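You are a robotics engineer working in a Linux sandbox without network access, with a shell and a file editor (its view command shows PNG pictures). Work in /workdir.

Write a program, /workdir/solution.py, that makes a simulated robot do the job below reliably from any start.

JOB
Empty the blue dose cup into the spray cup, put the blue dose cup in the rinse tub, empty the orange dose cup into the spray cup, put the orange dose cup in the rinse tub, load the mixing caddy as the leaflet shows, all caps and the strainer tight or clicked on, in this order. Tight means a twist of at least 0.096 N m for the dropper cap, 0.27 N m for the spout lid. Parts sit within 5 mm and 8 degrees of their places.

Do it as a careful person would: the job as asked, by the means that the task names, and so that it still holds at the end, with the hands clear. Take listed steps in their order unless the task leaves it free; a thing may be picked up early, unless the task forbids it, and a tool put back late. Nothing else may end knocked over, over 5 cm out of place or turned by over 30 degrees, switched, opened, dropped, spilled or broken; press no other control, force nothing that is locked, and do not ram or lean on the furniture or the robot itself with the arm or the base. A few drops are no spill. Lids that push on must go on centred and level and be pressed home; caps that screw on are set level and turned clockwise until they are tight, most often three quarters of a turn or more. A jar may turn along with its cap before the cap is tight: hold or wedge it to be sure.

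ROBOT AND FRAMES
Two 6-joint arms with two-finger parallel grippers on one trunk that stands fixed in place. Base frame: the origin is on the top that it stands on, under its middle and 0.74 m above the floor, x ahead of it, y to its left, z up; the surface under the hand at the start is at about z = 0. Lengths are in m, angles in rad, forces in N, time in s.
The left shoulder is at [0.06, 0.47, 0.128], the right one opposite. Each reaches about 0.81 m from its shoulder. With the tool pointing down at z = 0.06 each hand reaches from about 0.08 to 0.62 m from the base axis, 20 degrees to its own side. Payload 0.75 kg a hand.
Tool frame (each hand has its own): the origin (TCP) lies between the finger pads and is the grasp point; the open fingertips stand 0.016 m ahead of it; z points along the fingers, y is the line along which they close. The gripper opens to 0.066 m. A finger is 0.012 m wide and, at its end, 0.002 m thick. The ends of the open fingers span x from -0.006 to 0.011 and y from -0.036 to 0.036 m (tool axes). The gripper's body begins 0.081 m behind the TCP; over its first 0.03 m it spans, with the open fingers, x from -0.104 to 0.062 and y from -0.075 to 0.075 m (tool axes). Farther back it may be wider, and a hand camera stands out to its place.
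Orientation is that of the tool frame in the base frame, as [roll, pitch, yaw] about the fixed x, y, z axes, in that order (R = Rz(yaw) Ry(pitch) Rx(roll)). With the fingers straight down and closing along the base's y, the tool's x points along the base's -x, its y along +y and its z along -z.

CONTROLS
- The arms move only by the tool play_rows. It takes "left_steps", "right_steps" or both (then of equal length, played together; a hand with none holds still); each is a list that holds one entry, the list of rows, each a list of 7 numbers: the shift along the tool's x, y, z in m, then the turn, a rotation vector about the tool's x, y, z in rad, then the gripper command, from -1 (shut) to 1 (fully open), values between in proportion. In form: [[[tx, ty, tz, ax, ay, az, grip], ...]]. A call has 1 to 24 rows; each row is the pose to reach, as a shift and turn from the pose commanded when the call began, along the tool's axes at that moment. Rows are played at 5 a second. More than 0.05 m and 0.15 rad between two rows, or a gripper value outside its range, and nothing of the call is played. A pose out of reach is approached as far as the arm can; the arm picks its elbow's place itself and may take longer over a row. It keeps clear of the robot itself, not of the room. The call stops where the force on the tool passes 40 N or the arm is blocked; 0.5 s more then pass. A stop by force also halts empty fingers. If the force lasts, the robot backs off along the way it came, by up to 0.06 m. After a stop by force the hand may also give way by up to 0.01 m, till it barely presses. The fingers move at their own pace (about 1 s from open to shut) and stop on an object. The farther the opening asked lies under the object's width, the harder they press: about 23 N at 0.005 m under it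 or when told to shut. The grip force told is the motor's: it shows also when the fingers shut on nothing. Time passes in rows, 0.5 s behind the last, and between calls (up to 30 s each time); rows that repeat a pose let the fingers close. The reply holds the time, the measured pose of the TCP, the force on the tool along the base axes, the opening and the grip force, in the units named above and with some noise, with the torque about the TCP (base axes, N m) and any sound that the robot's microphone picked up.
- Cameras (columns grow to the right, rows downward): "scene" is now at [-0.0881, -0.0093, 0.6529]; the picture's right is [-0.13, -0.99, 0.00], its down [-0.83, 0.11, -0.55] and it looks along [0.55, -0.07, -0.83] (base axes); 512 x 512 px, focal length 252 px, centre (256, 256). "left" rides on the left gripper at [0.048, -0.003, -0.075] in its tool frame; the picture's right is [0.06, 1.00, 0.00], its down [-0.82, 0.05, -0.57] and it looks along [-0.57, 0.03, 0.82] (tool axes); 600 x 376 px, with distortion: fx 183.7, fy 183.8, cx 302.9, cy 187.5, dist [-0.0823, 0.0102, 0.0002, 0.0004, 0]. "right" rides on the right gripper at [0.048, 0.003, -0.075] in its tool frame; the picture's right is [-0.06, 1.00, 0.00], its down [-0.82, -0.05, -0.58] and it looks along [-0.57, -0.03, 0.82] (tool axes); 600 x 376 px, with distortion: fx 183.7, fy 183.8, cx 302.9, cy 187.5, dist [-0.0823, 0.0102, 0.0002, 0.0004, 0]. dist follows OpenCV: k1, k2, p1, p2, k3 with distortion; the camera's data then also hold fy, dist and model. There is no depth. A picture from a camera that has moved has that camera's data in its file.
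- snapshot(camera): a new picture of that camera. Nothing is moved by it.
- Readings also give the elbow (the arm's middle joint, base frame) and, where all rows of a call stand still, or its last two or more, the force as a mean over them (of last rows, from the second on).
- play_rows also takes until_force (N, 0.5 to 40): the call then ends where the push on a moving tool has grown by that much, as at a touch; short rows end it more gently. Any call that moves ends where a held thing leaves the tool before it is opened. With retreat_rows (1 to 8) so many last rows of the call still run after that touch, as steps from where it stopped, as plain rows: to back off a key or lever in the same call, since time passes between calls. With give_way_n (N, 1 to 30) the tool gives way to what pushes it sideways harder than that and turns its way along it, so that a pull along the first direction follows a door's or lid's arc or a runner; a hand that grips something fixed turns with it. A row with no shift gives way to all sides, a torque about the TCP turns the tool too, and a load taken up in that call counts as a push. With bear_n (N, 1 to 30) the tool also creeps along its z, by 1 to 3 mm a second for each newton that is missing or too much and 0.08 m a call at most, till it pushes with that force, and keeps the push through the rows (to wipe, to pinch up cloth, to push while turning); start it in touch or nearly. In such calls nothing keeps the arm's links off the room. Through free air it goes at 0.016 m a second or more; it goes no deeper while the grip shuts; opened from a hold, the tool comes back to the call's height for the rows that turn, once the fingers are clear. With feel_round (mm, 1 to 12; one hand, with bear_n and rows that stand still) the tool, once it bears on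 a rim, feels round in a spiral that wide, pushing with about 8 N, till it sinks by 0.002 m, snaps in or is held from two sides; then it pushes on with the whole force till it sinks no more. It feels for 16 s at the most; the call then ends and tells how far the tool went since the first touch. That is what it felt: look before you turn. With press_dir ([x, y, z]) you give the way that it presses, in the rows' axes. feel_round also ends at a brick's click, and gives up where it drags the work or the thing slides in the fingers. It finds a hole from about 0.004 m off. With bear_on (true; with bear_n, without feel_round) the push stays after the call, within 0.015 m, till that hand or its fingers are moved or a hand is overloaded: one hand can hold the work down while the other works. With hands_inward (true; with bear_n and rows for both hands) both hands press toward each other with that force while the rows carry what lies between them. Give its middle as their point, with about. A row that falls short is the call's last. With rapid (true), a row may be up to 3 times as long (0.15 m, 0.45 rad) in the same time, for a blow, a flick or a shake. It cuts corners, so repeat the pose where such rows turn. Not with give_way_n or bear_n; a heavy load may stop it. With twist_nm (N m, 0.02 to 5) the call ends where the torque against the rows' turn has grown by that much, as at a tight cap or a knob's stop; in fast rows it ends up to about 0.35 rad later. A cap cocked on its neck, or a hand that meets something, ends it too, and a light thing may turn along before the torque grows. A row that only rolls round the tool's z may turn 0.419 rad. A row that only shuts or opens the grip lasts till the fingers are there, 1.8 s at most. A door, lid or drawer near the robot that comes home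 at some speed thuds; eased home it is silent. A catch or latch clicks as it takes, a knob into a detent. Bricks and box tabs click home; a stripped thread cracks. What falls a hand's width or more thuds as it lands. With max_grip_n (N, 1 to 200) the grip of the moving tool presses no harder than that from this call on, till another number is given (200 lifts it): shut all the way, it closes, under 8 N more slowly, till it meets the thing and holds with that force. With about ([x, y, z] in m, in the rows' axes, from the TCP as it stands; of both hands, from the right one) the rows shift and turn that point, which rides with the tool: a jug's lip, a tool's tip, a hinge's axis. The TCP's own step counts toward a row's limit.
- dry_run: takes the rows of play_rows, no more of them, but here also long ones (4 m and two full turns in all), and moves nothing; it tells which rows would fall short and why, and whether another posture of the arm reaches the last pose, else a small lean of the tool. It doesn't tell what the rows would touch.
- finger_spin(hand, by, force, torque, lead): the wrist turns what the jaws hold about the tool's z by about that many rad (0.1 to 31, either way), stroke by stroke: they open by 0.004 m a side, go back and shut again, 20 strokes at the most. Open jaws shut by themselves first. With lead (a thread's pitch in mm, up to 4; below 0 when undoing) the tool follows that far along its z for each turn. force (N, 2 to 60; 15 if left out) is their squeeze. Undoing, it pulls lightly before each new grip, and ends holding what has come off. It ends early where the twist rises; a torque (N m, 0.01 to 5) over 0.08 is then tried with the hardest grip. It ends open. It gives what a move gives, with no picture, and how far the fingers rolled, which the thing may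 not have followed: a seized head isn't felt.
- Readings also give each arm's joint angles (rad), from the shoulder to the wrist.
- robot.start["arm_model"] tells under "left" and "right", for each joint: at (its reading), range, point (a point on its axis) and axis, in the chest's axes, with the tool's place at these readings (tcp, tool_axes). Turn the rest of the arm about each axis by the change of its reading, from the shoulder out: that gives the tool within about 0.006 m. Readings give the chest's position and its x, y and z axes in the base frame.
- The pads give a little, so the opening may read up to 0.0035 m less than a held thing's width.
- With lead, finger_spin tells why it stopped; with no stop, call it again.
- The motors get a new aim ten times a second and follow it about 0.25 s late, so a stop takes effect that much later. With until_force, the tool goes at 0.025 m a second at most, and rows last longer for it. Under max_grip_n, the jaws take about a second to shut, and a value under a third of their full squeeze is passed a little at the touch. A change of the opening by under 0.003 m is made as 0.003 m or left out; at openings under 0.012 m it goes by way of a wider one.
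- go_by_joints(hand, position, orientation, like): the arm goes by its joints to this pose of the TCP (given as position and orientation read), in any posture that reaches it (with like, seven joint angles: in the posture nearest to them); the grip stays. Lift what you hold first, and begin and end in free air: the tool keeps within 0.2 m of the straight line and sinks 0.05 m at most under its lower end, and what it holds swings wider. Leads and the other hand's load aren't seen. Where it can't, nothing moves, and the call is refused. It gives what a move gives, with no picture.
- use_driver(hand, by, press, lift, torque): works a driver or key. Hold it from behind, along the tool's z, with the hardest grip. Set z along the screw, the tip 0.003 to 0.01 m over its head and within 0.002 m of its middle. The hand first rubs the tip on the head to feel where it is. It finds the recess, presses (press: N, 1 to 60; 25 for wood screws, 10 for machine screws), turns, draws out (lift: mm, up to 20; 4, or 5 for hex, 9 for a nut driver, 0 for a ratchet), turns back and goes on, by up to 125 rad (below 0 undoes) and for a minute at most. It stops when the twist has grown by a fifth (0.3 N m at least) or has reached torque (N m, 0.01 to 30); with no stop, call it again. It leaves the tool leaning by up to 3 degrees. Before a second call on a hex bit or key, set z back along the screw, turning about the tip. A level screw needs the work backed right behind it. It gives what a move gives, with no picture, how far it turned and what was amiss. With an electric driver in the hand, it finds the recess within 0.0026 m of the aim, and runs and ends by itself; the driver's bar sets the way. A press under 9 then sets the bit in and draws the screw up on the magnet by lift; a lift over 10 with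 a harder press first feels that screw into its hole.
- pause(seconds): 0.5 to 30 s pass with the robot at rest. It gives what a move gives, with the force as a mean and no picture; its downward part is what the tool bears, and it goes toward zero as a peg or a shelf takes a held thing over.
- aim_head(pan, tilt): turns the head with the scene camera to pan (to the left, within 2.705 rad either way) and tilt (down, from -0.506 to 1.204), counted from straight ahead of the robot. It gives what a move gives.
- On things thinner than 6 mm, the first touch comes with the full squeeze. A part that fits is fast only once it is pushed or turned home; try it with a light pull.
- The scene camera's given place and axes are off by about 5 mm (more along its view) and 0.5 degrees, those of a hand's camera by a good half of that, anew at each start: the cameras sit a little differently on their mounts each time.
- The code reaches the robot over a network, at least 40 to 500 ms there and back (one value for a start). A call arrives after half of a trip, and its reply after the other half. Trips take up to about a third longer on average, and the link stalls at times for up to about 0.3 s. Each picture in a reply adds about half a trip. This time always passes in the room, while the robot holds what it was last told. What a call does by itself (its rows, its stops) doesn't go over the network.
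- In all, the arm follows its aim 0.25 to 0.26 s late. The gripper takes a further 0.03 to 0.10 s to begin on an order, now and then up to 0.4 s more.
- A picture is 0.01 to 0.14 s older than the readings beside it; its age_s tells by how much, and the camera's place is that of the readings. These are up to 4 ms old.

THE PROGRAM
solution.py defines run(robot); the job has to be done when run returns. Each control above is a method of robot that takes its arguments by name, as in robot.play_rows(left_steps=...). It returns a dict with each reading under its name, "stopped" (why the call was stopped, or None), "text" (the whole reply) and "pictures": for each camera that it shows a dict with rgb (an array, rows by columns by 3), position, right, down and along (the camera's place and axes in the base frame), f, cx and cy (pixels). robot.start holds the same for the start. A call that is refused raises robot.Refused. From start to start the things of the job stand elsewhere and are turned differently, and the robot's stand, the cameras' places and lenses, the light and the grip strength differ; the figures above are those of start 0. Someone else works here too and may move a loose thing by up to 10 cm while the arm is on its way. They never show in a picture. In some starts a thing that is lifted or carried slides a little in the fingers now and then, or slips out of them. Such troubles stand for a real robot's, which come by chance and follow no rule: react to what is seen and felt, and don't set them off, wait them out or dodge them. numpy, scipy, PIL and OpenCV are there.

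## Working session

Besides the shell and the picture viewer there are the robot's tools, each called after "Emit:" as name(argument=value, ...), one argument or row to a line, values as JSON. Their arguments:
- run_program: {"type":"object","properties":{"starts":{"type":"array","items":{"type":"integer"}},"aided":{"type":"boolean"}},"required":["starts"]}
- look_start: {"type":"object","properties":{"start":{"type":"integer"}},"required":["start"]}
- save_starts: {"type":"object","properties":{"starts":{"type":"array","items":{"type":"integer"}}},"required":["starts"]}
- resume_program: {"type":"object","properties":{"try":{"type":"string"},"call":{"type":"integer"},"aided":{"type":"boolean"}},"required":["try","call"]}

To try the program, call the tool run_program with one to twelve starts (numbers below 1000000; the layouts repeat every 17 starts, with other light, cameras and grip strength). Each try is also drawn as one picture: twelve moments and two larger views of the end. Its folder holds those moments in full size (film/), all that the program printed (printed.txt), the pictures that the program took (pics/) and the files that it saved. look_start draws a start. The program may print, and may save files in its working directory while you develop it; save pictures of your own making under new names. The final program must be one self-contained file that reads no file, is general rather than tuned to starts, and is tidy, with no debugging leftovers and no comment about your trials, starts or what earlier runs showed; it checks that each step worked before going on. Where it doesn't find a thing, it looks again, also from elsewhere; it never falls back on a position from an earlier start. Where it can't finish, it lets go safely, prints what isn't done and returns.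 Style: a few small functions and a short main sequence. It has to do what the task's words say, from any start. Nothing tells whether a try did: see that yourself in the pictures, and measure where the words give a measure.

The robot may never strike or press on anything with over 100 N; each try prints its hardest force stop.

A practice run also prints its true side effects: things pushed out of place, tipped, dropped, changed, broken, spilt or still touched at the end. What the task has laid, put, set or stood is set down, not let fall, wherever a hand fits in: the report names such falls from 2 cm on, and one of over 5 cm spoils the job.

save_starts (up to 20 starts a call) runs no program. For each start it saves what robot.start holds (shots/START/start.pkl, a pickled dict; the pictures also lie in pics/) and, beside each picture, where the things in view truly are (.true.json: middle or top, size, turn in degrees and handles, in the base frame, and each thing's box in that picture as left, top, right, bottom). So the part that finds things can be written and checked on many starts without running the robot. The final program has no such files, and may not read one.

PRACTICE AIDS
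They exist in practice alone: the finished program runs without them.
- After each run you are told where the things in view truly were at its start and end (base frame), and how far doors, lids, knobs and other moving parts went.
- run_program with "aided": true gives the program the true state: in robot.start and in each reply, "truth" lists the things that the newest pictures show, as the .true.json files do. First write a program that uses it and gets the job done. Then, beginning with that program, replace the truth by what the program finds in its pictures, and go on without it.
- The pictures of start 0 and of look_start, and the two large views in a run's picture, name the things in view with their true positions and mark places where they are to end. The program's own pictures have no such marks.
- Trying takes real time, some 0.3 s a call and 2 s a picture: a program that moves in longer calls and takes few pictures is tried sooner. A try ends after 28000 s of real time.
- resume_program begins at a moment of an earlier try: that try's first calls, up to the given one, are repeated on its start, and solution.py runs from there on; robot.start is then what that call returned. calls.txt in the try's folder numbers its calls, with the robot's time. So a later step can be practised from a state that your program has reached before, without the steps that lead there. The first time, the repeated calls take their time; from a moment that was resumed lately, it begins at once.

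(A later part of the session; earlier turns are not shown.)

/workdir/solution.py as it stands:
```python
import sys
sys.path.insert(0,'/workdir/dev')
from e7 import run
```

```bash
cd /workdir/dev; cat src/p7_handling.py src/p8_closing.py; cat tr.py
```

```text
# dev: tracing, checkpoints
from dv import *
import os,traceback,functools
LOG=open('out.txt','a',buffering=1) if os.path.basename(os.getcwd())!='dev' else sys.stdout
G={'R':None,'cell':None,'depth':0,'npic':0}
def note(*a):
    R=G['R']; print(f"[{R.n if R else 0:4d}]"+'  '*G['depth'],*a,file=LOG)
class Rec:
    def __init__(s,robot,n=0):
        s.r=robot; s.n=n; s.log=[('start',{},robot.start)]; s.start=robot.start; s.Refused=robot.Refused; s.truth={}; s.last=robot.start
    def __getattr__(s,n):
        def f(**k):
            r=getattr(s.r,n)(**k); s.n+=1; s.last=r
            s.log.append((n,k,{a:b for a,b in r.items() if a!='pictures'}))
            if r.get('stopped'): note('STOPPED',r['stopped'])
            t=r.get('text','')
            for line in t.split('\n'):
                if not line.startswith(('clock','left_','right_','chest','head','taken','right joints','left joints')) and line.strip(): note('TEXT',line[:200])
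            for x in r.get('truth') or []:
                if isinstance(x,dict) and 'name' in x:
                    try: s.truth[truth_name(x)]=x
                    except Exception: pass
            return r
        return f
    def save(s): pickle.dump(s.log,open('log.pkl','wb'))
def short(x):
    if isinstance(x,(Thing,ArmModel,Head)): return x.name
    if isinstance(x,Grip): return f'grip(h{x.height*1000:.0f},l{x.lean/DEG:.0f})'
    if isinstance(x,Seat): return f'seat({short(x.base)},{x.pose[:3,3].round(3)})'
    if isinstance(x,(float,np.floating)): return f'{x:.4g}'
    if isinstance(x,np.ndarray): return str(x.round(3)) if x.size<=6 else ('P'+str(x[:3,3].round(3)) if x.shape==(4,4) else '..')
    if isinstance(x,(Cell,World)): return ''
    if isinstance(x,(tuple,list)): return '('+','.join(short(y) for y in x[:6])+')'
    if isinstance(x,(str,int,bool,type(None))): return str(x)
    return type(x).__name__
def wrap(owner,name,result=False):
    f=getattr(owner,name)
    @functools.wraps(f)
    def g(*a,**k):
        note(name,*[short(x) for x in a],*[f'{p}={short(x)}' for p,x in k.items()]); G['depth']+=1
        try: r=f(*a,**k)
        except Trouble as e:
            if not getattr(e,'told',0): note('TROUBLE',e); e.told=1
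            raise
        finally: G['depth']-=1
        if result: note(' ->',short(r))
        return r
    setattr(owner,name,g)
    if owner is lib: globals()[name]=g
_look=Cell.look
def look(self,camera,vague=False):
    w=self.world; before={t:t.local_pose for t in w.known()}; tool0=camera.tool if camera is not w.head else None
    sh=_look(self,camera,vague); v=self.views[-1]; G['npic']+=1; n=G['R'].n
    mv={t:gap(p,t.local_pose) for t,p in before.items()}
    note('look',camera.name,'' if tool0 is None else 'dtool '+str((gap(tool0,camera.tool)[:3]*1000).round(1)),' '.join(f"{t.name[:3]+t.name[-6:-4].strip()}:{100*x:.0f}"+(f"({norm(mv[t][:3])*1000:.1f},{norm(mv[t][3:])/DEG:.1f})" if norm(mv[t][:3])>.001 or norm(mv[t][3:])>DEG else '') for t,x in sh.items() if x<.6 or t.holder or norm(mv[t][:3])>.001 or norm(mv[t][3:])>DEG))
    if G.get('ov',True):
        os.makedirs('ov',exist_ok=True); cv2.imwrite(f'ov/{n:04d}_{camera.name}.jpg',overlay(w,v,2)[...,::-1],[1,88])
    return sh
Cell.look=look
_settle=Arm.settle
def settle(self,tool,*a,**k):
    n=G['R'].n; r=_settle(self,tool,*a,**k); g=gap(tool,self.tool); note('settle',self.name,'calls',G['R'].n-n,'err',(g[:3]*1000).round(1),(g[3:]*1000).round(0)); return r
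Arm.settle=settle
_sf=Arm.set_fingers
def sf(self,*a,**k):
    t=self.tool; r=_sf(self,*a,**k); note('fingers',self.name,short(a),'->',self.width,self.reply[self.name+'_finger_force'],'moved',(gap(t,self.tool)[:3]*1000).round(1)); return r
Arm.set_fingers=sf
def checkpoint(cell,tag):
    R=cell.robot; cell.robot=None; views=cell.views; cell.views=views[-3:]
    for a in cell.arms: a.robot=None
    pickle.dump((cell,R.n),open(f'ck_{tag}.pkl','wb')); cell.robot=R; cell.views=views
    for a in cell.arms: a.robot=R
    note('CHECKPOINT',tag,'call',R.n)
def begin(robot,ck=None):
    if ck:
        cell,n=pickle.load(open(ck if ck.startswith('/') else '/workdir/runs/'+ck,'rb')); R=Rec(robot,n); cell.robot=R
        for a in cell.arms:
            q=a.q; a.robot=R; a.learned=np.clip(a.learned,-.003,.003) if 'old' in G else a.learned
            if a.name+'_position' in robot.start: a.read(robot.start)
            if norm(q-a.q)>.03: print('RESUME MISMATCH',a.name,q-a.q)
        for t in cell.world.things.values(): t.shape={**FLATS,**PARTS}[t.name]
        G['R']=R
    else:
        R=G['R']=Rec(robot); cell=Cell(R)
    G['cell']=cell
    return cell
def guarded(f):
    def run(robot):
        t0=time.time()
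        try: f(robot)
        except Exception: s=traceback.format_exc(); note(s); print(s[-600:])
        finally:
            G['R'].save(); print('real',round(time.time()-t0),'cpu',round(time.process_time()),'calls',G['R'].n)
    return run
def truth_gap(thing):
    x=G['R'].truth.get(thing.name)
    return x and (np.round(1000*(np.array(x.get('centre',x.get('top')))-thing.middle),1),'tilt',x.get('tilt'),round(tilt_of(thing.pose)/DEG,1))
for n in('pick','plan_move','inspect','survey'): wrap(lib,n,n.startswith('plan'))

_follow=Arm.follow
def follow(self,waypoints,*a,**k):
    q0=self.q; le=self.learned.copy(); r=_follow(self,waypoints,*a,**k)
    if r and k.get('free',True) and k.get('push') is None:
        held=[t.name for t in G['cell'].world.known() if t.holder is self] if G['cell'] else []
        pickle.dump((self.name,q0,np.array(waypoints),self.q,le,held),open('moves.pkl','ab'))
    return r
Arm.follow=follow
def tr(n): x=G['R'].truth.get(n); return x and (x['centre'],x['yaw'],x['tilt'],x.get('foot_top_z'))cat: src/p7_handling.py: No such file or directory
cat: src/p8_closing.py: No such file or directory
```

```bash
cd /workdir; ls; ls dev; cat dev/build.py; wc -l src/*.py
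```

```text
dev
pics
runs
shots
solution.py
src
start0
view
D.pkl
P0.pkl
W0.pkl
X.pkl
__pycache__
a1.py
a2.py
a3.py
a4.py
a5.py
a6.py
a7.py
b1.py
b2.py
b3.py
b4.py
b5.py
build.py
c1.py
c2.py
cad0.py
dv.py
e1.py
e2.py
e3.py
e4.py
e5.py
e6.py
e7.py
h1.py
kin0.py
lay.py
lib.py
mask_left.npy
mask_right.npy
pal.pkl
survey0.py
tr.py
vis0.py
"""python3 build.py -> /workdir/dev/lib.py (all parts concatenated); `final` also writes solution.py"""
import glob,sys
src=''.join(open(f).read() for f in sorted(glob.glob('/workdir/src/p*.py')))
open('/workdir/dev/lib.py','w').write(src)
if 'final' in sys.argv: open('/workdir/solution.py','w').write(src)
  144 src/p1_geometry.py
  159 src/p2_shapes.py
   56 src/p2b_things.py
  163 src/p3_vision.py
  387 src/p4_world.py
  194 src/p5_motion.py
   94 src/p6_looking.py
  155 src/p7_handling.py
   73 src/p8_closing.py
 1425 total
```

```bash
cd /workdir; cat src/p1_geometry.py src/p2b_things.py src/p2_shapes.py
```

```text
"""Pours both dose cups into the spray cup, rinses them and loads the mixing caddy.

All things are known by their shapes and colours. One Kalman filter holds their poses together with
the errors of the arms and cameras, and each picture corrects it through the outlines that it shows.
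Grips, paths and pours are chosen by trying many of them against that model.
"""
from dataclasses import dataclass
from functools import lru_cache

import cv2
import numpy as np
from scipy.ndimage import gaussian_filter1d
from scipy.spatial import ConvexHull
from scipy.spatial.transform import Rotation

MM = 0.001
DEG = np.pi / 180
X, Y, Z = 0, 1, 2
UP = np.array([0.0, 0.0, 1.0])


class Trouble(Exception):
    """A step did not work."""


# ---------------------------------------------------------------- poses (4 x 4, single or stacked)

def shift(x=0.0, y=0.0, z=0.0):
    place = np.stack(np.broadcast_arrays(x, y, z), -1)
    pose = np.tile(np.eye(4), place.shape[:-1] + (1, 1))
    pose[..., :3, 3] = place
    return pose


def turn(axis, angle):
    pose = np.tile(np.eye(4), np.shape(angle) + (1, 1))
    i, j = (axis + 1) % 3, (axis + 2) % 3
    pose[..., i, i] = pose[..., j, j] = np.cos(angle)
    pose[..., j, i], pose[..., i, j] = np.sin(angle), -np.sin(angle)
    return pose


def pose_of(place, rotation):
    pose = shift(*np.moveaxis(np.asarray(place, float), -1, 0))
    pose[..., :3, :3] = rotation
    return pose


def nudge(step):
    """The pose that a shift and a rotation vector make."""
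    step = np.asarray(step, float)
    return pose_of(step[..., :3], Rotation.from_rotvec(step[..., 3:]).as_matrix())


def inverse(pose):
    back = np.swapaxes(pose[..., :3, :3], -1, -2)
    return pose_of(-(back @ pose[..., :3, 3:])[..., 0], back)


def gap(start, end):
    """Shift and rotation vector from one pose to another, in the axes of the first."""
    step = inverse(start) @ end
    return np.concatenate([step[..., :3, 3], Rotation.from_matrix(step[..., :3, :3]).as_rotvec()], -1)


def carry(pose, points):
    return points @ np.swapaxes(pose[..., :3, :3], -1, -2) + pose[..., None, :3, 3]


def adjoint(pose):
    """Takes a small step in the axes of this pose to the same step in the axes of its parent."""
    rotation = pose[:3, :3]
    return np.block([[rotation, np.cross(pose[:3, 3], rotation.T).T], [np.zeros((3, 3)), rotation]])


def norm(vectors):
    return np.sqrt(np.einsum("...i,...i", vectors, vectors))


def unit(vectors):
    return vectors / (norm(vectors)[..., None] + 1e-12)


def along(place, axis, toward=(0.6, 0.64, 0.48)):
    """The pose at a place with its z along an axis and its x as near to a direction as can be."""
    axis = np.broadcast_to(unit(np.asarray(axis, float)), np.shape(place))
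    side = unit(np.cross(axis, toward))
    return pose_of(place, np.stack([np.cross(side, axis), side, axis], -1))


def tilt_of(pose):
    return np.arccos(np.clip(pose[..., 2, 2], -1, 1))


def grid(*axes):
    return np.stack(np.meshgrid(*axes, indexing="ij"), -1).reshape(-1, len(axes))


# ---------------------------------------------------------------- the arms' build

SHOULDERS = {"left": (0.06, 0.47, 0.128), "right": (0.06, -0.47, 0.128)}
JOINT_SIGNS = {"left": np.array([-1, 1, 1, -1, 1, -1]), "right": np.ones(6)}
UPPER_ARM, UPPER_BEND = np.hypot(0.06, 0.3), np.arctan2(0.06, 0.3)
FOREARM, HAND = 0.3, 0.1997
JOINTS_LOW = np.array([-2.6, -1.7, 0.5, -2.9, 0.2, -2.95])
JOINTS_HIGH = np.array([2.6, 1.17, 3.0, 2.9, 2.14, 2.95])
OPENING = 0.066


def camera_mount(side):
    sign = 1 if side == "right" else -1
    rotation = Rotation.from_euler("xyz", [-35.1, 0, 90 + sign * 3.43], degrees=True)
    return pose_of([0.0477, sign * 0.0028, -0.0748], rotation.as_matrix())


def link_poses(q):
    """Poses of elbow, wrist and tool, seen from the shoulder."""
    q = np.moveaxis(q, -1, 0)
    elbow = turn(Z, q[0]) @ turn(Y, q[1]) @ shift(0.06, 0, 0.3) @ turn(Y, q[2])
    wrist = elbow @ shift(z=FOREARM) @ turn(Z, q[3]) @ turn(Y, q[4])
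    return elbow, wrist, wrist @ turn(Z, q[5]) @ shift(z=HAND)


def joints_for(tool):
    """Joint angles, with the elbow up, for tool poses seen from the shoulder; a straight arm if too far."""
    wrist = tool[..., :3, 3] - HAND * tool[..., :3, 2]
    waist = np.arctan2(wrist[..., 1], wrist[..., 0])
    cosine = (norm(wrist) ** 2 - UPPER_ARM ** 2 - FOREARM ** 2) / (2 * UPPER_ARM * FOREARM)
    bend = np.arccos(np.clip(cosine, -1, 1))
    lean = (np.arctan2(norm(wrist[..., :2]), wrist[..., 2])
            - np.arctan2(FOREARM * np.sin(bend), UPPER_ARM + FOREARM * np.cos(bend)))
    rest = turn(Y, -lean - bend) @ turn(Z, -waist) @ tool
    return np.stack([waist, lean - UPPER_BEND, bend + UPPER_BEND, np.arctan2(rest[..., 1, 2], rest[..., 0, 2]),
                     tilt_of(rest), np.arctan2(rest[..., 2, 1], -rest[..., 2, 0])], -1)


def gravity_loads(q):
    """How hard the arm's own weight pulls on each joint, about 1 at the most."""
    upper, fore = q[..., 1] + UPPER_BEND, q[..., 1] + q[..., 2]
    sin_roll, cos_roll, sin_pitch, cos_pitch = np.sin(q[..., 3]), np.cos(q[..., 3]), np.sin(q[..., 4]), np.cos(q[..., 4])
    hand = np.cos(fore) * cos_roll * sin_pitch + np.sin(fore) * cos_pitch
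    return np.stack([0 * fore, 0.5 * np.sin(upper) + 0.4 * np.sin(fore) + 0.1 * hand,
                     0.78 * np.sin(fore) + 0.22 * hand, -np.sin(fore) * sin_roll * sin_pitch,
                     np.sin(fore) * cos_roll * cos_pitch + np.cos(fore) * sin_pitch, 0 * fore], -1)


def dose_cup(colour):
    return Lathe((0, 0, 0, colour), (14, 0, 0.5, colour), (17.6, 44, 0, colour), (0, 44, 0, colour))


def bottle(radius, shoulder, neck_foot, neck_radius, collar_top, height, colour, collar, *labels):
    return Lathe((0, 0, 0, colour), (radius, 0, 2.5, colour), *((radius, z, 0, band) for z, band in labels),
                 (radius, shoulder, 3, colour), (neck_radius, neck_foot, 0, collar), (neck_radius, collar_top, 0, colour),
                 (neck_radius, height, 0.3, colour), (0, height, 0, colour))


def cap(radius, height, colour):
    return Lathe((0, 0, 0, colour), (radius, 0, 0.3, colour), (radius, height, 1, colour), (0, height, 0, colour))


HOLES = {"reducer": (0.038, 0.080, 0.0265, 0.008), "gloss": (0.038, -0.005, 0.022, 0.008),
         "paint": (0.038, -0.080, 0.019, 0.008), "spray cup": (-0.038, 0.0, 0.027, 0.008)}
FLATS = {
    "caddy": slab(160, 250, 32, SLATE, BLACK, tuple(HOLES.values())),
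    "cup board": slab(250, 180, 8, WOOD, WOOD),
    "bottle board": slab(250, 160, 8, WOOD, WOOD),
    "rinse tub": slab(160, 90, 22, PURPLE, PURPLE),
    "leaflet": Block((0, 0, 190, -210, 210), (266, 130, 134, -210, 210), WHITE, WHITE),
}
PARTS = {
    "reducer": bottle(25.6, 122.3, 128.5, 11.6, 137.7, 148, WHITE, ORANGE, (40, GREY), (100, WHITE)),
    "gloss": bottle(21.1, 92.4, 98.5, 10.6, 107.8, 118, SKY, BLUE, (31.5, GREY), (70, SKY)),
    "paint": bottle(18.1, 70.5, 77.5, 9.6, 86.5, 97, WHITE, BLACK),
    "spray cup": ClearCup(26, 82, 44),
    "blue dose cup": dose_cup(BLUE),
    "orange dose cup": dose_cup(ORANGE),
    "spout lid": Lathe((0, 0, 0, GREY), (29.9, 0, 0.5, GREY), (29.9, 13.8, 1, GREY), (20, 13.8, 0, GREY), (16, 20, 0, GREY),
                       (10, 20, 0, GREY), (10, 34, 0.3, GREY), (6.5, 34, 0, BLACK), (0, 34, 0, BLACK)),
    "orange cap": cap(14.65, 19, ORANGE),
    "blue cap": cap(13.65, 19, BLUE),
    "black cap": cap(12.65, 19, BLACK),
    "dust cap": cap(13.7, 28.3, RED),
    "strainer": Lathe((0, 0, 0, YELLOW), (6.1, 0, 0.5, YELLOW), (6.1, 13.3, 0, YELLOW), (8.5, 13.3, 0, YELLOW),
                      (8.5, 22.3, 0.3, YELLOW), (0, 22.3, 0, YELLOW)),
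}
FINGERS = [(sign, Block((z0, x0, x1, *sorted((sign * y0, sign * y1))), (z1, x2, x3, *sorted((sign * y2, sign * y3))), spacing=spacing))
           for sign in (1, -1) for z0, x0, x1, y0, y1, z1, x2, x3, y2, y3, spacing in
           ((-45, -23, 25, 6, 27, 16, -3, 10.5, 0, 3, (30, 30, 7)), (-78, -27, 27, 6, 30, -45, -25, 27, 6, 30, 25))]
HAND_BLOCKS = [Block((z0, *rectangle), (z1, *rectangle)) for z0, z1, *rectangle in
               ((-111, -78, -31, 31, -76, 76), (-142, -84, -105, -30, -31, 31), (-99, -73, 30, 64, -23, 23), (-215, -111, -32, 36, -34, 34))]
FOREARM_BLOCK = Block((-30, -28, 28, -36, 36), (325, -28, 28, -36, 36), spacing=35)
UPPER_ARM_BLOCK = Block((0, -25, 25, -45, 45), (320, -25, 80, -45, 45), spacing=30)
PEDESTAL = Lathe((0, 0, 0, BLACK), (110, 0, 0, BLACK), (110, 16, 0, BLACK), (72, 16, 0, BLACK), (72, 160, 0, BLACK), (0, 160, 0, BLACK))
POLE_FOOT, POLE = cap(52, 30, SLATE), Block((0, -34, 34, -30, 30), (560, -125, -80, -24, 24))
FIXTURES = [(PEDESTAL, shift(*place[:2])) for place in SHOULDERS.values()] + [(POLE_FOOT, shift()), (POLE, shift())]
TABLE_LOW, TABLE_HIGH = np.array([-0.04, -0.70]), np.array([0.72, 0.54])
FLOOR_HEIGHTS = {"caddy": 0.032, "cup board": 0.008, "bottle board": 0.008, "rinse tub": 0.004}
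STANDING_OR_LYING = ((False, [0]), (True, np.arange(0, 360, 15) * DEG))
WAYS_TO_REST = {**{name: ((False, np.arange(-24, 25, 4) * DEG),) for name in FLATS},
                "rinse tub": ((False, np.arange(-90, 90, 6) * DEG),), "spout lid": STANDING_OR_LYING[:1]}


# ---------------------------------------------------------------- shapes

GROUND, TABLE, WOOD, BLACK, GREY, SLATE, WHITE, ORANGE, BLUE, SKY, YELLOW, RED, PURPLE, CLEAR, OTHER = range(15)
EDGE = np.dtype([("point", float, 3), ("tangent", float, 3), ("outward", float, 3),
                 ("inner", int), ("outer", int), ("liquid", bool)])


def edges(point, tangent, outward, inner, outer):
    """Points of an outline with the colours on both sides."""
    found = np.zeros(len(point), EDGE)
    for field, value in zip(EDGE.names, (point, tangent, outward, inner, outer)):
        found[field] = value
    return found


def circle(count):
    angle = np.arange(count) * 2 * np.pi / count
    return np.stack([np.cos(angle), np.sin(angle), 0 * angle], -1)


class Lathe:
    """A round shape with its foot at z = 0.

    The profile runs up the outside as (radius, height, rounding, colour from here on), in mm.
    """

    CELL, BORDER = 0.25 * MM, 0.05

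    def __init__(self, *profile):
        corners = np.array([row[:2] for row in profile], float) * MM
        rings = [(*corners[0], profile[0][3], False)]
        for i, (_, _, rounding, colour) in enumerate(profile[1:-1], 1):
            before, after = unit(corners[i] - corners[i - 1]), unit(corners[i + 1] - corners[i])
            marked = colour != rings[-1][2] or (before @ after < 0.7 and rounding < 2)
            if rounding:
                start, end = corners[i] - rounding * MM * before, corners[i] + rounding * MM * after
                middle = 0.2 * (start + end) + 0.6 * corners[i]
                rings += [(*start, rings[-1][2], False), (*middle, colour, marked), (*end, colour, False)]
            else:
                rings.append((*corners[i], colour, marked))
        rings.append((*corners[-1], OTHER, False))
        self.r, self.z, self.colours, self.marked = map(np.array, zip(*rings))
        self.radius, self.height = self.r.max(), self.z.max()
        self.middle, self.reach = UP * self.height / 2, np.hypot(self.radius, self.height / 2)
        levels = np.linspace(0, self.height, int(self.height / 0.012) + 2)[1:-1]
        r, z = np.r_[self.r, np.interp(levels, self.z, self.r)], np.r_[self.z, levels]
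        self.skin = (r[:, None, None] * circle(12) + z[:, None, None] * UP).reshape(-1, 3)
        self.field = self.distance_map()
        self.opaque = self

    def distance_map(self):
        cells = np.stack([self.r, self.z + self.BORDER], -1) / self.CELL
        size = (np.array([self.height + 2 * self.BORDER, self.radius + self.BORDER]) / self.CELL).astype(int)
        solid = cv2.fillPoly(np.zeros(size, np.uint8), [cells.round().astype(np.int32)], 1)
        return self.CELL * (cv2.distanceTransform(1 - solid, cv2.DIST_L2, 5) - cv2.distanceTransform(solid, cv2.DIST_L2, 5))

    def distance(self, points):
        rows = np.clip((points[..., 2] + self.BORDER) / self.CELL + 0.5, 0, self.field.shape[0] - 1)
        columns = np.minimum(norm(points[..., :2]) / self.CELL + 0.5, self.field.shape[1] - 1)
        return self.field[rows.astype(int), columns.astype(int)]

    def outline(self, eye):
        """Rims, creases and side lines as an eye sees them, the hidden ones included."""
        step = unit(np.stack([np.diff(self.r), np.diff(self.z)], -1))
        radial = circle(48)
        points = self.r[:, None, None] * radial + self.z[:, None, None] * UP
        runs = step[:, :1, None] * radial + step[:, 1:, None] * UP
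        normals = step[:, 1:, None] * radial - step[:, :1, None] * UP
        facing = (normals * (eye - points[:-1])).sum(-1) > 0
        convex = step[:-1, 0] * step[1:, 1] - step[:-1, 1] * step[1:, 0] > -1e-6
        below, above = facing[:-1], facing[1:]
        i, k = np.nonzero(((below != above) & convex[:, None]) | (below & above & self.marked[1:-1, None]))
        from_below = below[i, k]
        rims = edges(points[i + 1, k], np.cross(UP, radial[k]), np.where(from_below[:, None], runs[i, k], -runs[i + 1, k]),
                     self.colours[i + ~from_below], np.where(from_below & above[i, k], self.colours[i + 1], OTHER))
        return np.concatenate([rims, self.side_lines(eye, step)])

    def facing(self, poses, eye):
        """The same poses, spun so that their x points toward the eye."""
        return along(poses[:, :3, 3], poses[:, :3, 2], eye - poses[:, :3, 3])

    def side_lines(self, eye, step):
        way = np.r_[0, np.cumsum(np.hypot(np.diff(self.r), np.diff(self.z)))]
        spots = np.arange(MM, way[-1], min(self.radius / 8, 3 * MM))
        band = np.searchsorted(way, spots) - 1
        r, z, (dr, dz) = np.interp(spots, way, self.r), np.interp(spots, way, self.z), step[band].T
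        cosine = (r + dr * (eye[2] - z) / np.maximum(dz, 1e-6)) / (norm(eye[:2]) + 1e-9)
        seen = np.tile(np.nonzero((dz > 0.3) & (np.abs(cosine) < 0.97))[0], 2)
        angle = np.arctan2(eye[1], eye[0]) + np.arccos(cosine[seen]) * np.repeat([1, -1], len(seen) // 2)
        radial = np.stack([np.cos(angle), np.sin(angle), 0 * angle], -1)
        r, z, dr, dz = (value[seen, None] for value in (r, z, dr, dz))
        return edges(r * radial + z * UP, dr * radial + dz * UP, dz * radial - dr * UP, self.colours[band[seen]], OTHER)


class ClearCup(Lathe):
    """A cup of which mostly the white paint in it shows."""

    def __init__(self, radius, height, level):
        super().__init__((0, 0, 0, CLEAR), (radius, 0, 1, CLEAR), (radius, height, 0, CLEAR), (0, height, 0, CLEAR))
        self.opaque = Lathe((0, 0, 0, WHITE), (radius - 0.3, 0, 2, WHITE), (radius - 0.3, level, 0, WHITE), (0, level, 0, WHITE))

    def outline(self, eye):
        paint, wall = self.opaque.outline(eye), super().outline(eye)
        depth = self.opaque.height - paint["point"][:, 2]
        paint["liquid"] = depth < 1e-6
        return np.concatenate([paint[paint["liquid"] | (depth > 0.006)], wall[wall["point"][:, 2] > self.opaque.height + 0.015]])


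class Block:
    """A shape between two level rectangles, each given as (z, x from, x to, y from, y to) in mm."""

    def __init__(self, low, high, top=BLACK, side=BLACK, holes=(), spacing=22):
        self.corners = MM * np.array([[(x0, y0, z), (x1, y0, z), (x1, y1, z), (x0, y1, z)] for z, x0, x1, y0, y1 in (low, high)])
        points = self.corners.reshape(-1, 3)
        self.planes = np.unique(ConvexHull(points).equations.round(6) + 0.0, axis=0)
        self.middle, self.height = points.mean(0), high[0] * MM
        self.reach = norm(points - self.middle).max()
        self.top, self.side, self.holes, self.colours = top, side, holes, np.array([top])
        self.skin = self.surface_points(np.multiply(spacing, MM))
        self.opaque = self

    def surface_points(self, spacing):
        size = np.ptp(self.corners.reshape(-1, 3), axis=0)
        shares = grid(*(np.linspace(0, 1, int(count) + 2) for count in size / spacing))
        shares = shares[(shares % 1 == 0).any(-1)]
        low, high = ((1 - shares) * level[0] + shares * level[2] for level in self.corners)
        return low + shares[:, 2:] * (high - low)

    def distance(self, points):
        distance = (self.planes[:, :3] @ points.reshape(-1, 3).T + self.planes[:, 3:]).max(0).reshape(points.shape[:-1])
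        for x, y, radius, floor in self.holes:
            distance = np.maximum(distance, np.minimum(radius - norm(points[..., :2] - (x, y)), points[..., 2] - floor))
        return distance

    def facing(self, poses, eye):
        return poses

    def outline(self, eye):
        found = []
        for i in range(4):
            (low_from, high_from), (low_to, high_to) = self.corners[:, i], self.corners[:, (i + 1) % 4]
            tangent = unit(low_to - low_from)
            slope = unit(np.cross(np.cross(tangent, high_from - low_from), tangent))
            facing = np.cross(tangent, slope) @ (eye - low_from) > 0
            lines = [(high_from, high_to, np.cross(tangent, UP), self.top, self.side if facing else OTHER)]
            for start, end, outward, inner, outer in lines + [(low_from, low_to, -slope, self.side, OTHER)] * bool(facing):
                points = np.linspace(start, end, int(norm(end - start) / (6 * MM)) + 2)[1:-1]
                found.append(edges(points, tangent, outward, inner, outer))
        for x, y, radius, _ in self.holes:
            radial = circle(32)
            found.append(edges((x, y, self.height) + radius * radial, np.cross(UP, radial), -radial, self.top, self.side))
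        return np.concatenate(found)


def slab(length, width, height, top, side, holes=()):
    rectangle = (-length / 2, length / 2, -width / 2, width / 2)
    return Block((0, *rectangle), (height, *rectangle), top, side, holes)
```

```bash
cd /workdir; cat src/p3_vision.py
```

```text
# ---------------------------------------------------------------- pictures

TABLE_RGB = np.array([119, 148, 127], np.float32)
# Ranges of hue, saturation and brightness, in the light that gives the table TABLE_RGB.
PALETTE = (
    (TABLE, (-170, -120), (0.045, 0.14), (-0.9, 0.4)),
    (GROUND, (-170, -120), (0.05, 0.14), (-0.8, 0.4)),
    (GROUND, (-65, -25), (0.06, 0.16), (-0.6, 0.4)),
    (WOOD, (-65, -25), (0.045, 0.14), (-1.3, 0.35)),
    (BLACK, (-360, 360), (-1, 0.045), (-9, -0.35)),
    (BLACK, (-360, 360), (-1, 0.11), (-9, -0.95)),
    (GREY, (-360, 360), (-1, 0.042), (-9, 0.2)),
    (GREY, (-360, 360), (-1, 0.11), (-9, -0.95)),
    (SLATE, (-360, 360), (-1, 0.035), (-0.55, 0.0)),
    (WHITE, (-360, 360), (-1, 0.045), (-0.12, 9)),
    (ORANGE, (-62, -20), (0.165, 1), (-9, 9)),
    (BLUE, (98, 142), (0.115, 1), (-9, 0.5)),
    (BLUE, (95, 155), (0.06, 1), (-9, -0.5)),
    (SKY, (100, 170), (0.025, 0.22), (-0.45, 9)),
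    (YELLOW, (-108, -66), (0.12, 1), (-0.9, 9)),
    (RED, (-14, 14), (0.16, 1), (-9, 9)),
    (PURPLE, (42, 88), (0.07, 1), (-9, 0.4)),
)


@lru_cache
def colour_table():
    """How surely each shade is each colour, from 0 to 1."""
    red, green, blue = grid(*[np.arange(80) * 4.0 + 2] * 3).T
    total = red + green + blue + 30
    features = (np.arctan2(blue - green, red - green) / DEG, np.hypot(blue - green, red - green) / total,
                np.log(total / (TABLE_RGB.sum() + 30)))
    table = np.zeros((len(total), OTHER + 1), np.float32)
    for colour, *ranges in PALETTE:
        inside = [np.clip(0.5 + np.minimum(value - low, high - value) / blur, 0, 1)
                  for value, (low, high), blur in zip(features, ranges, (12, 0.025, 0.2))]
        table[:, colour] = np.maximum(table[:, colour], np.prod(inside, 0))
    return table


def shade_of(rgb):
    cell = np.clip(rgb / 4, 0, 79).astype(np.int32)
    return (cell[..., 0] * 80 + cell[..., 1]) * 80 + cell[..., 2]


class View:
    """A picture with the camera that took it and the robot's parts as they stood."""

    def __init__(self, camera, picture, robot_bodies):
        self.camera, self.rgb, self.robot_bodies = camera, picture["rgb"], robot_bodies
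        axes = Rotation.from_matrix(np.stack([picture["right"], picture["down"], picture["along"]], -1))
        self.setting = camera.setting(pose_of(picture["position"], axes.as_matrix()))
        self.focal = np.array([picture["f"], picture.get("fy", picture["f"])])
        self.centre = np.array([picture["cx"], picture["cy"]]) - 0.5
        self.lens = picture.get("dist", np.zeros(5))
        pixels = self.rgb[::2, ::2].reshape(-1, 3).astype(np.float32)
        table = pixels[(pixels[:, 1] > 1.15 * pixels[:, 0]) & (pixels[:, 1] > 1.08 * pixels[:, 2]) & (pixels[:, 1] > 50)]
        if len(table) > 1500:
            camera.gain = TABLE_RGB / np.median(table, 0)
        self.gain, self.shades = camera.gain, shade_of(self.rgb * camera.gain)
        self.refresh()

    def refresh(self):
        self.pose = self.camera.camera_at(self.setting)
        self.eye = self.pose[:3, 3]

    def twists(self):
        return self.camera.belief.twists(self.camera.slot, lambda errors: self.camera.camera_at(self.setting, errors))

    def project(self, points):
        """Pixels of points, and whether they lie in the picture."""
        x, y, depth = (self.pose[:3, :3].T @ (points - self.eye).reshape(-1, 3).T).reshape(3, *points.shape[:-1])
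        x, y = x / np.maximum(depth, 1e-3), y / np.maximum(depth, 1e-3)
        (k1, k2, p1, p2), square = self.lens[:4], x * x + y * y
        scale = 1 + square * (k1 + k2 * square) + 2 * (p2 * x + p1 * y)
        column = (x * scale + square * p2) * self.focal[0] + self.centre[0]
        row = (y * scale + square * p1) * self.focal[1] + self.centre[1]
        inside = (column > 3) & (row > 3) & (column < self.rgb.shape[1] - 4) & (row < self.rgb.shape[0] - 4) & (square < 5)
        return np.stack([column, row], -1).clip(-100, 1000), inside

    def shades_at(self, points):
        pixels, inside = self.project(points)
        cells = (pixels * inside[..., None] + 0.5).astype(int)
        return self.shades[cells[..., 1], cells[..., 0]], inside

    def strips(self, pixels, normals, offsets):
        """The colours along a line across each outline point."""
        lines = pixels[:, None] + offsets[:, None] * normals[:, None]
        image, sideways = self.rgb.astype(np.float32), normals[:, None, ::-1] * (1, -1)
        return sum(cv2.remap(image, (lines + k * sideways).astype(np.float32), None, cv2.INTER_CUBIC, borderMode=cv2.BORDER_REPLICATE)
                   for k in (-1, 0, 1)) * (self.gain / 3)


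def hidden(eye, points, bodies, margin):
    """Whether the lines of sight to points pass through one of the bodies, or nearer to it than the margin."""
    length, rays = norm(points - eye), unit(points - eye)
    blocked = np.zeros(len(points), bool)
    for shape, pose in bodies:
        middle = pose[:3, :3] @ shape.opaque.middle + pose[:3, 3] - eye
        nearest = rays @ middle
        half = np.sqrt(np.maximum((shape.opaque.reach + margin) ** 2 - middle @ middle + nearest ** 2, 0))
        start, end = np.maximum(nearest - half, 0), np.minimum(nearest + half, length - 2 * MM)
        near = np.nonzero((start < end) & ~blocked)[0]
        if not len(near):
            continue
        way = np.linspace(start[near], end[near], 24, axis=-1)
        distance = shape.opaque.distance(carry(inverse(pose), eye + way[..., None] * rays[near, None]))
        blocked[near] = (distance < np.minimum(0.1 * (length[near, None] - way) - 0.8 * MM, margin)).any(-1)
    return blocked


def find_edges(view, outline, pixels, normals, reach):
    """For each outline point: how far out along its normal the fitting edge lies, and how sure that is."""
    offsets = np.arange(-np.ceil(reach.max()) - 4, np.ceil(reach.max()) + 4.1, 0.5)
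    strips = view.strips(pixels, normals, offsets)
    strength = 2 * norm(gaussian_filter1d(strips, 1.2, axis=1, order=1))
    inner = gaussian_filter1d(colour_table()[shade_of(strips), outline["inner"][:, None]], 1.0, axis=1)
    before, behind = np.roll(inner, 4, 1), np.roll(inner, -4, 1)
    clear, crease = (outline["inner"] == CLEAR)[:, None], (outline["inner"] == outline["outer"])[:, None]
    fine = np.clip((5 - reach[:, None]) / 2.5, 0, 1)
    colours = np.where(crease, 0, np.maximum(before - behind, 0)) + fine * np.where(clear, 0.5, 0.08 + 0.3 * before)
    peak = (strength >= np.roll(strength, 1, 1)) & (strength >= np.roll(strength, -1, 1)) & (np.abs(offsets) <= reach[:, None])
    sureness = peak * np.clip((strength - 2) / 6, 0, 1) * colours
    best = (sureness * np.sqrt(np.minimum(strength, 25)) * np.exp(-(offsets / reach[:, None]) ** 2)).argmax(1).clip(1, len(offsets) - 2)
    rows = np.arange(len(best))
    left, middle, right = (strength[rows, best + k] for k in (-1, 0, 1))
    between = np.clip((left - right) / np.minimum(left - 2 * middle + right, -1e-6), -1, 1)
    return offsets[best] + 0.25 * between, np.minimum(sureness[rows, best], 1)


@lru_cache(None)
def sketch(shape, direction):
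    """Pairs of points just inside and outside a shape's outline, and its colour there, from a rough direction."""
    eye = shape.middle + 0.4 * unit(np.array(direction) + 0.01)
    outline = shape.outline(eye)
    outline = outline[(outline["inner"] != outline["outer"]) & (outline["inner"] != CLEAR)]
    outline = outline[~hidden(eye, outline["point"], [(shape, np.eye(4))], -0.5 * MM)]
    outline = outline[np.linspace(0, len(outline) - 1, min(len(outline), int(24 + 400 * shape.reach))).astype(int)]
    sight = unit(outline["point"] - eye)
    across = unit(np.cross(outline["tangent"], sight))
    across *= np.sign((across * outline["outward"]).sum(-1, keepdims=True)) * np.clip(shape.reach / 5, 3 * MM, 4.5 * MM)
    return np.stack([outline["point"] - across, outline["point"] + across], 1), outline["inner"]


def resemblance(view, shape, poses):
    """How well a picture shows a shape at each of many poses, 1 at best; the more poses, the fewer points."""
    stride = 1 + min(len(poses) // 700, 3)
    poses = shape.facing(poses, view.eye)
    eyes = carry(inverse(poses), view.eye[None])[:, 0]
    directions = np.round(4 * unit(eyes - shape.middle)).astype(int)
    groups, scores = directions @ (100, 10, 1), np.zeros(len(poses))
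    for group in np.unique(groups):
        members = groups == group
        direction = directions[members.argmax()]
        pairs, colours = (values[::stride] for values in sketch(shape, tuple(direction)))
        shades, inside = view.shades_at(carry(poses[members], pairs.swapaxes(0, 1)[:, None]))
        inner, outer = colour_table()[shades, colours]
        ground_inside, ground_outside = colour_table()[shades, np.where(colours == WOOD, TABLE, GROUND)]
        votes = inner * (1 - 0.85 * outer) + 0.45 * (1 - inner) * ((1 - ground_inside) * ground_outside - ground_inside)
        scores[members] = (inside.all(0) * votes).sum(-1) / np.maximum(inside.all(0).sum(-1), 0.6 * len(colours))
    return scores
```

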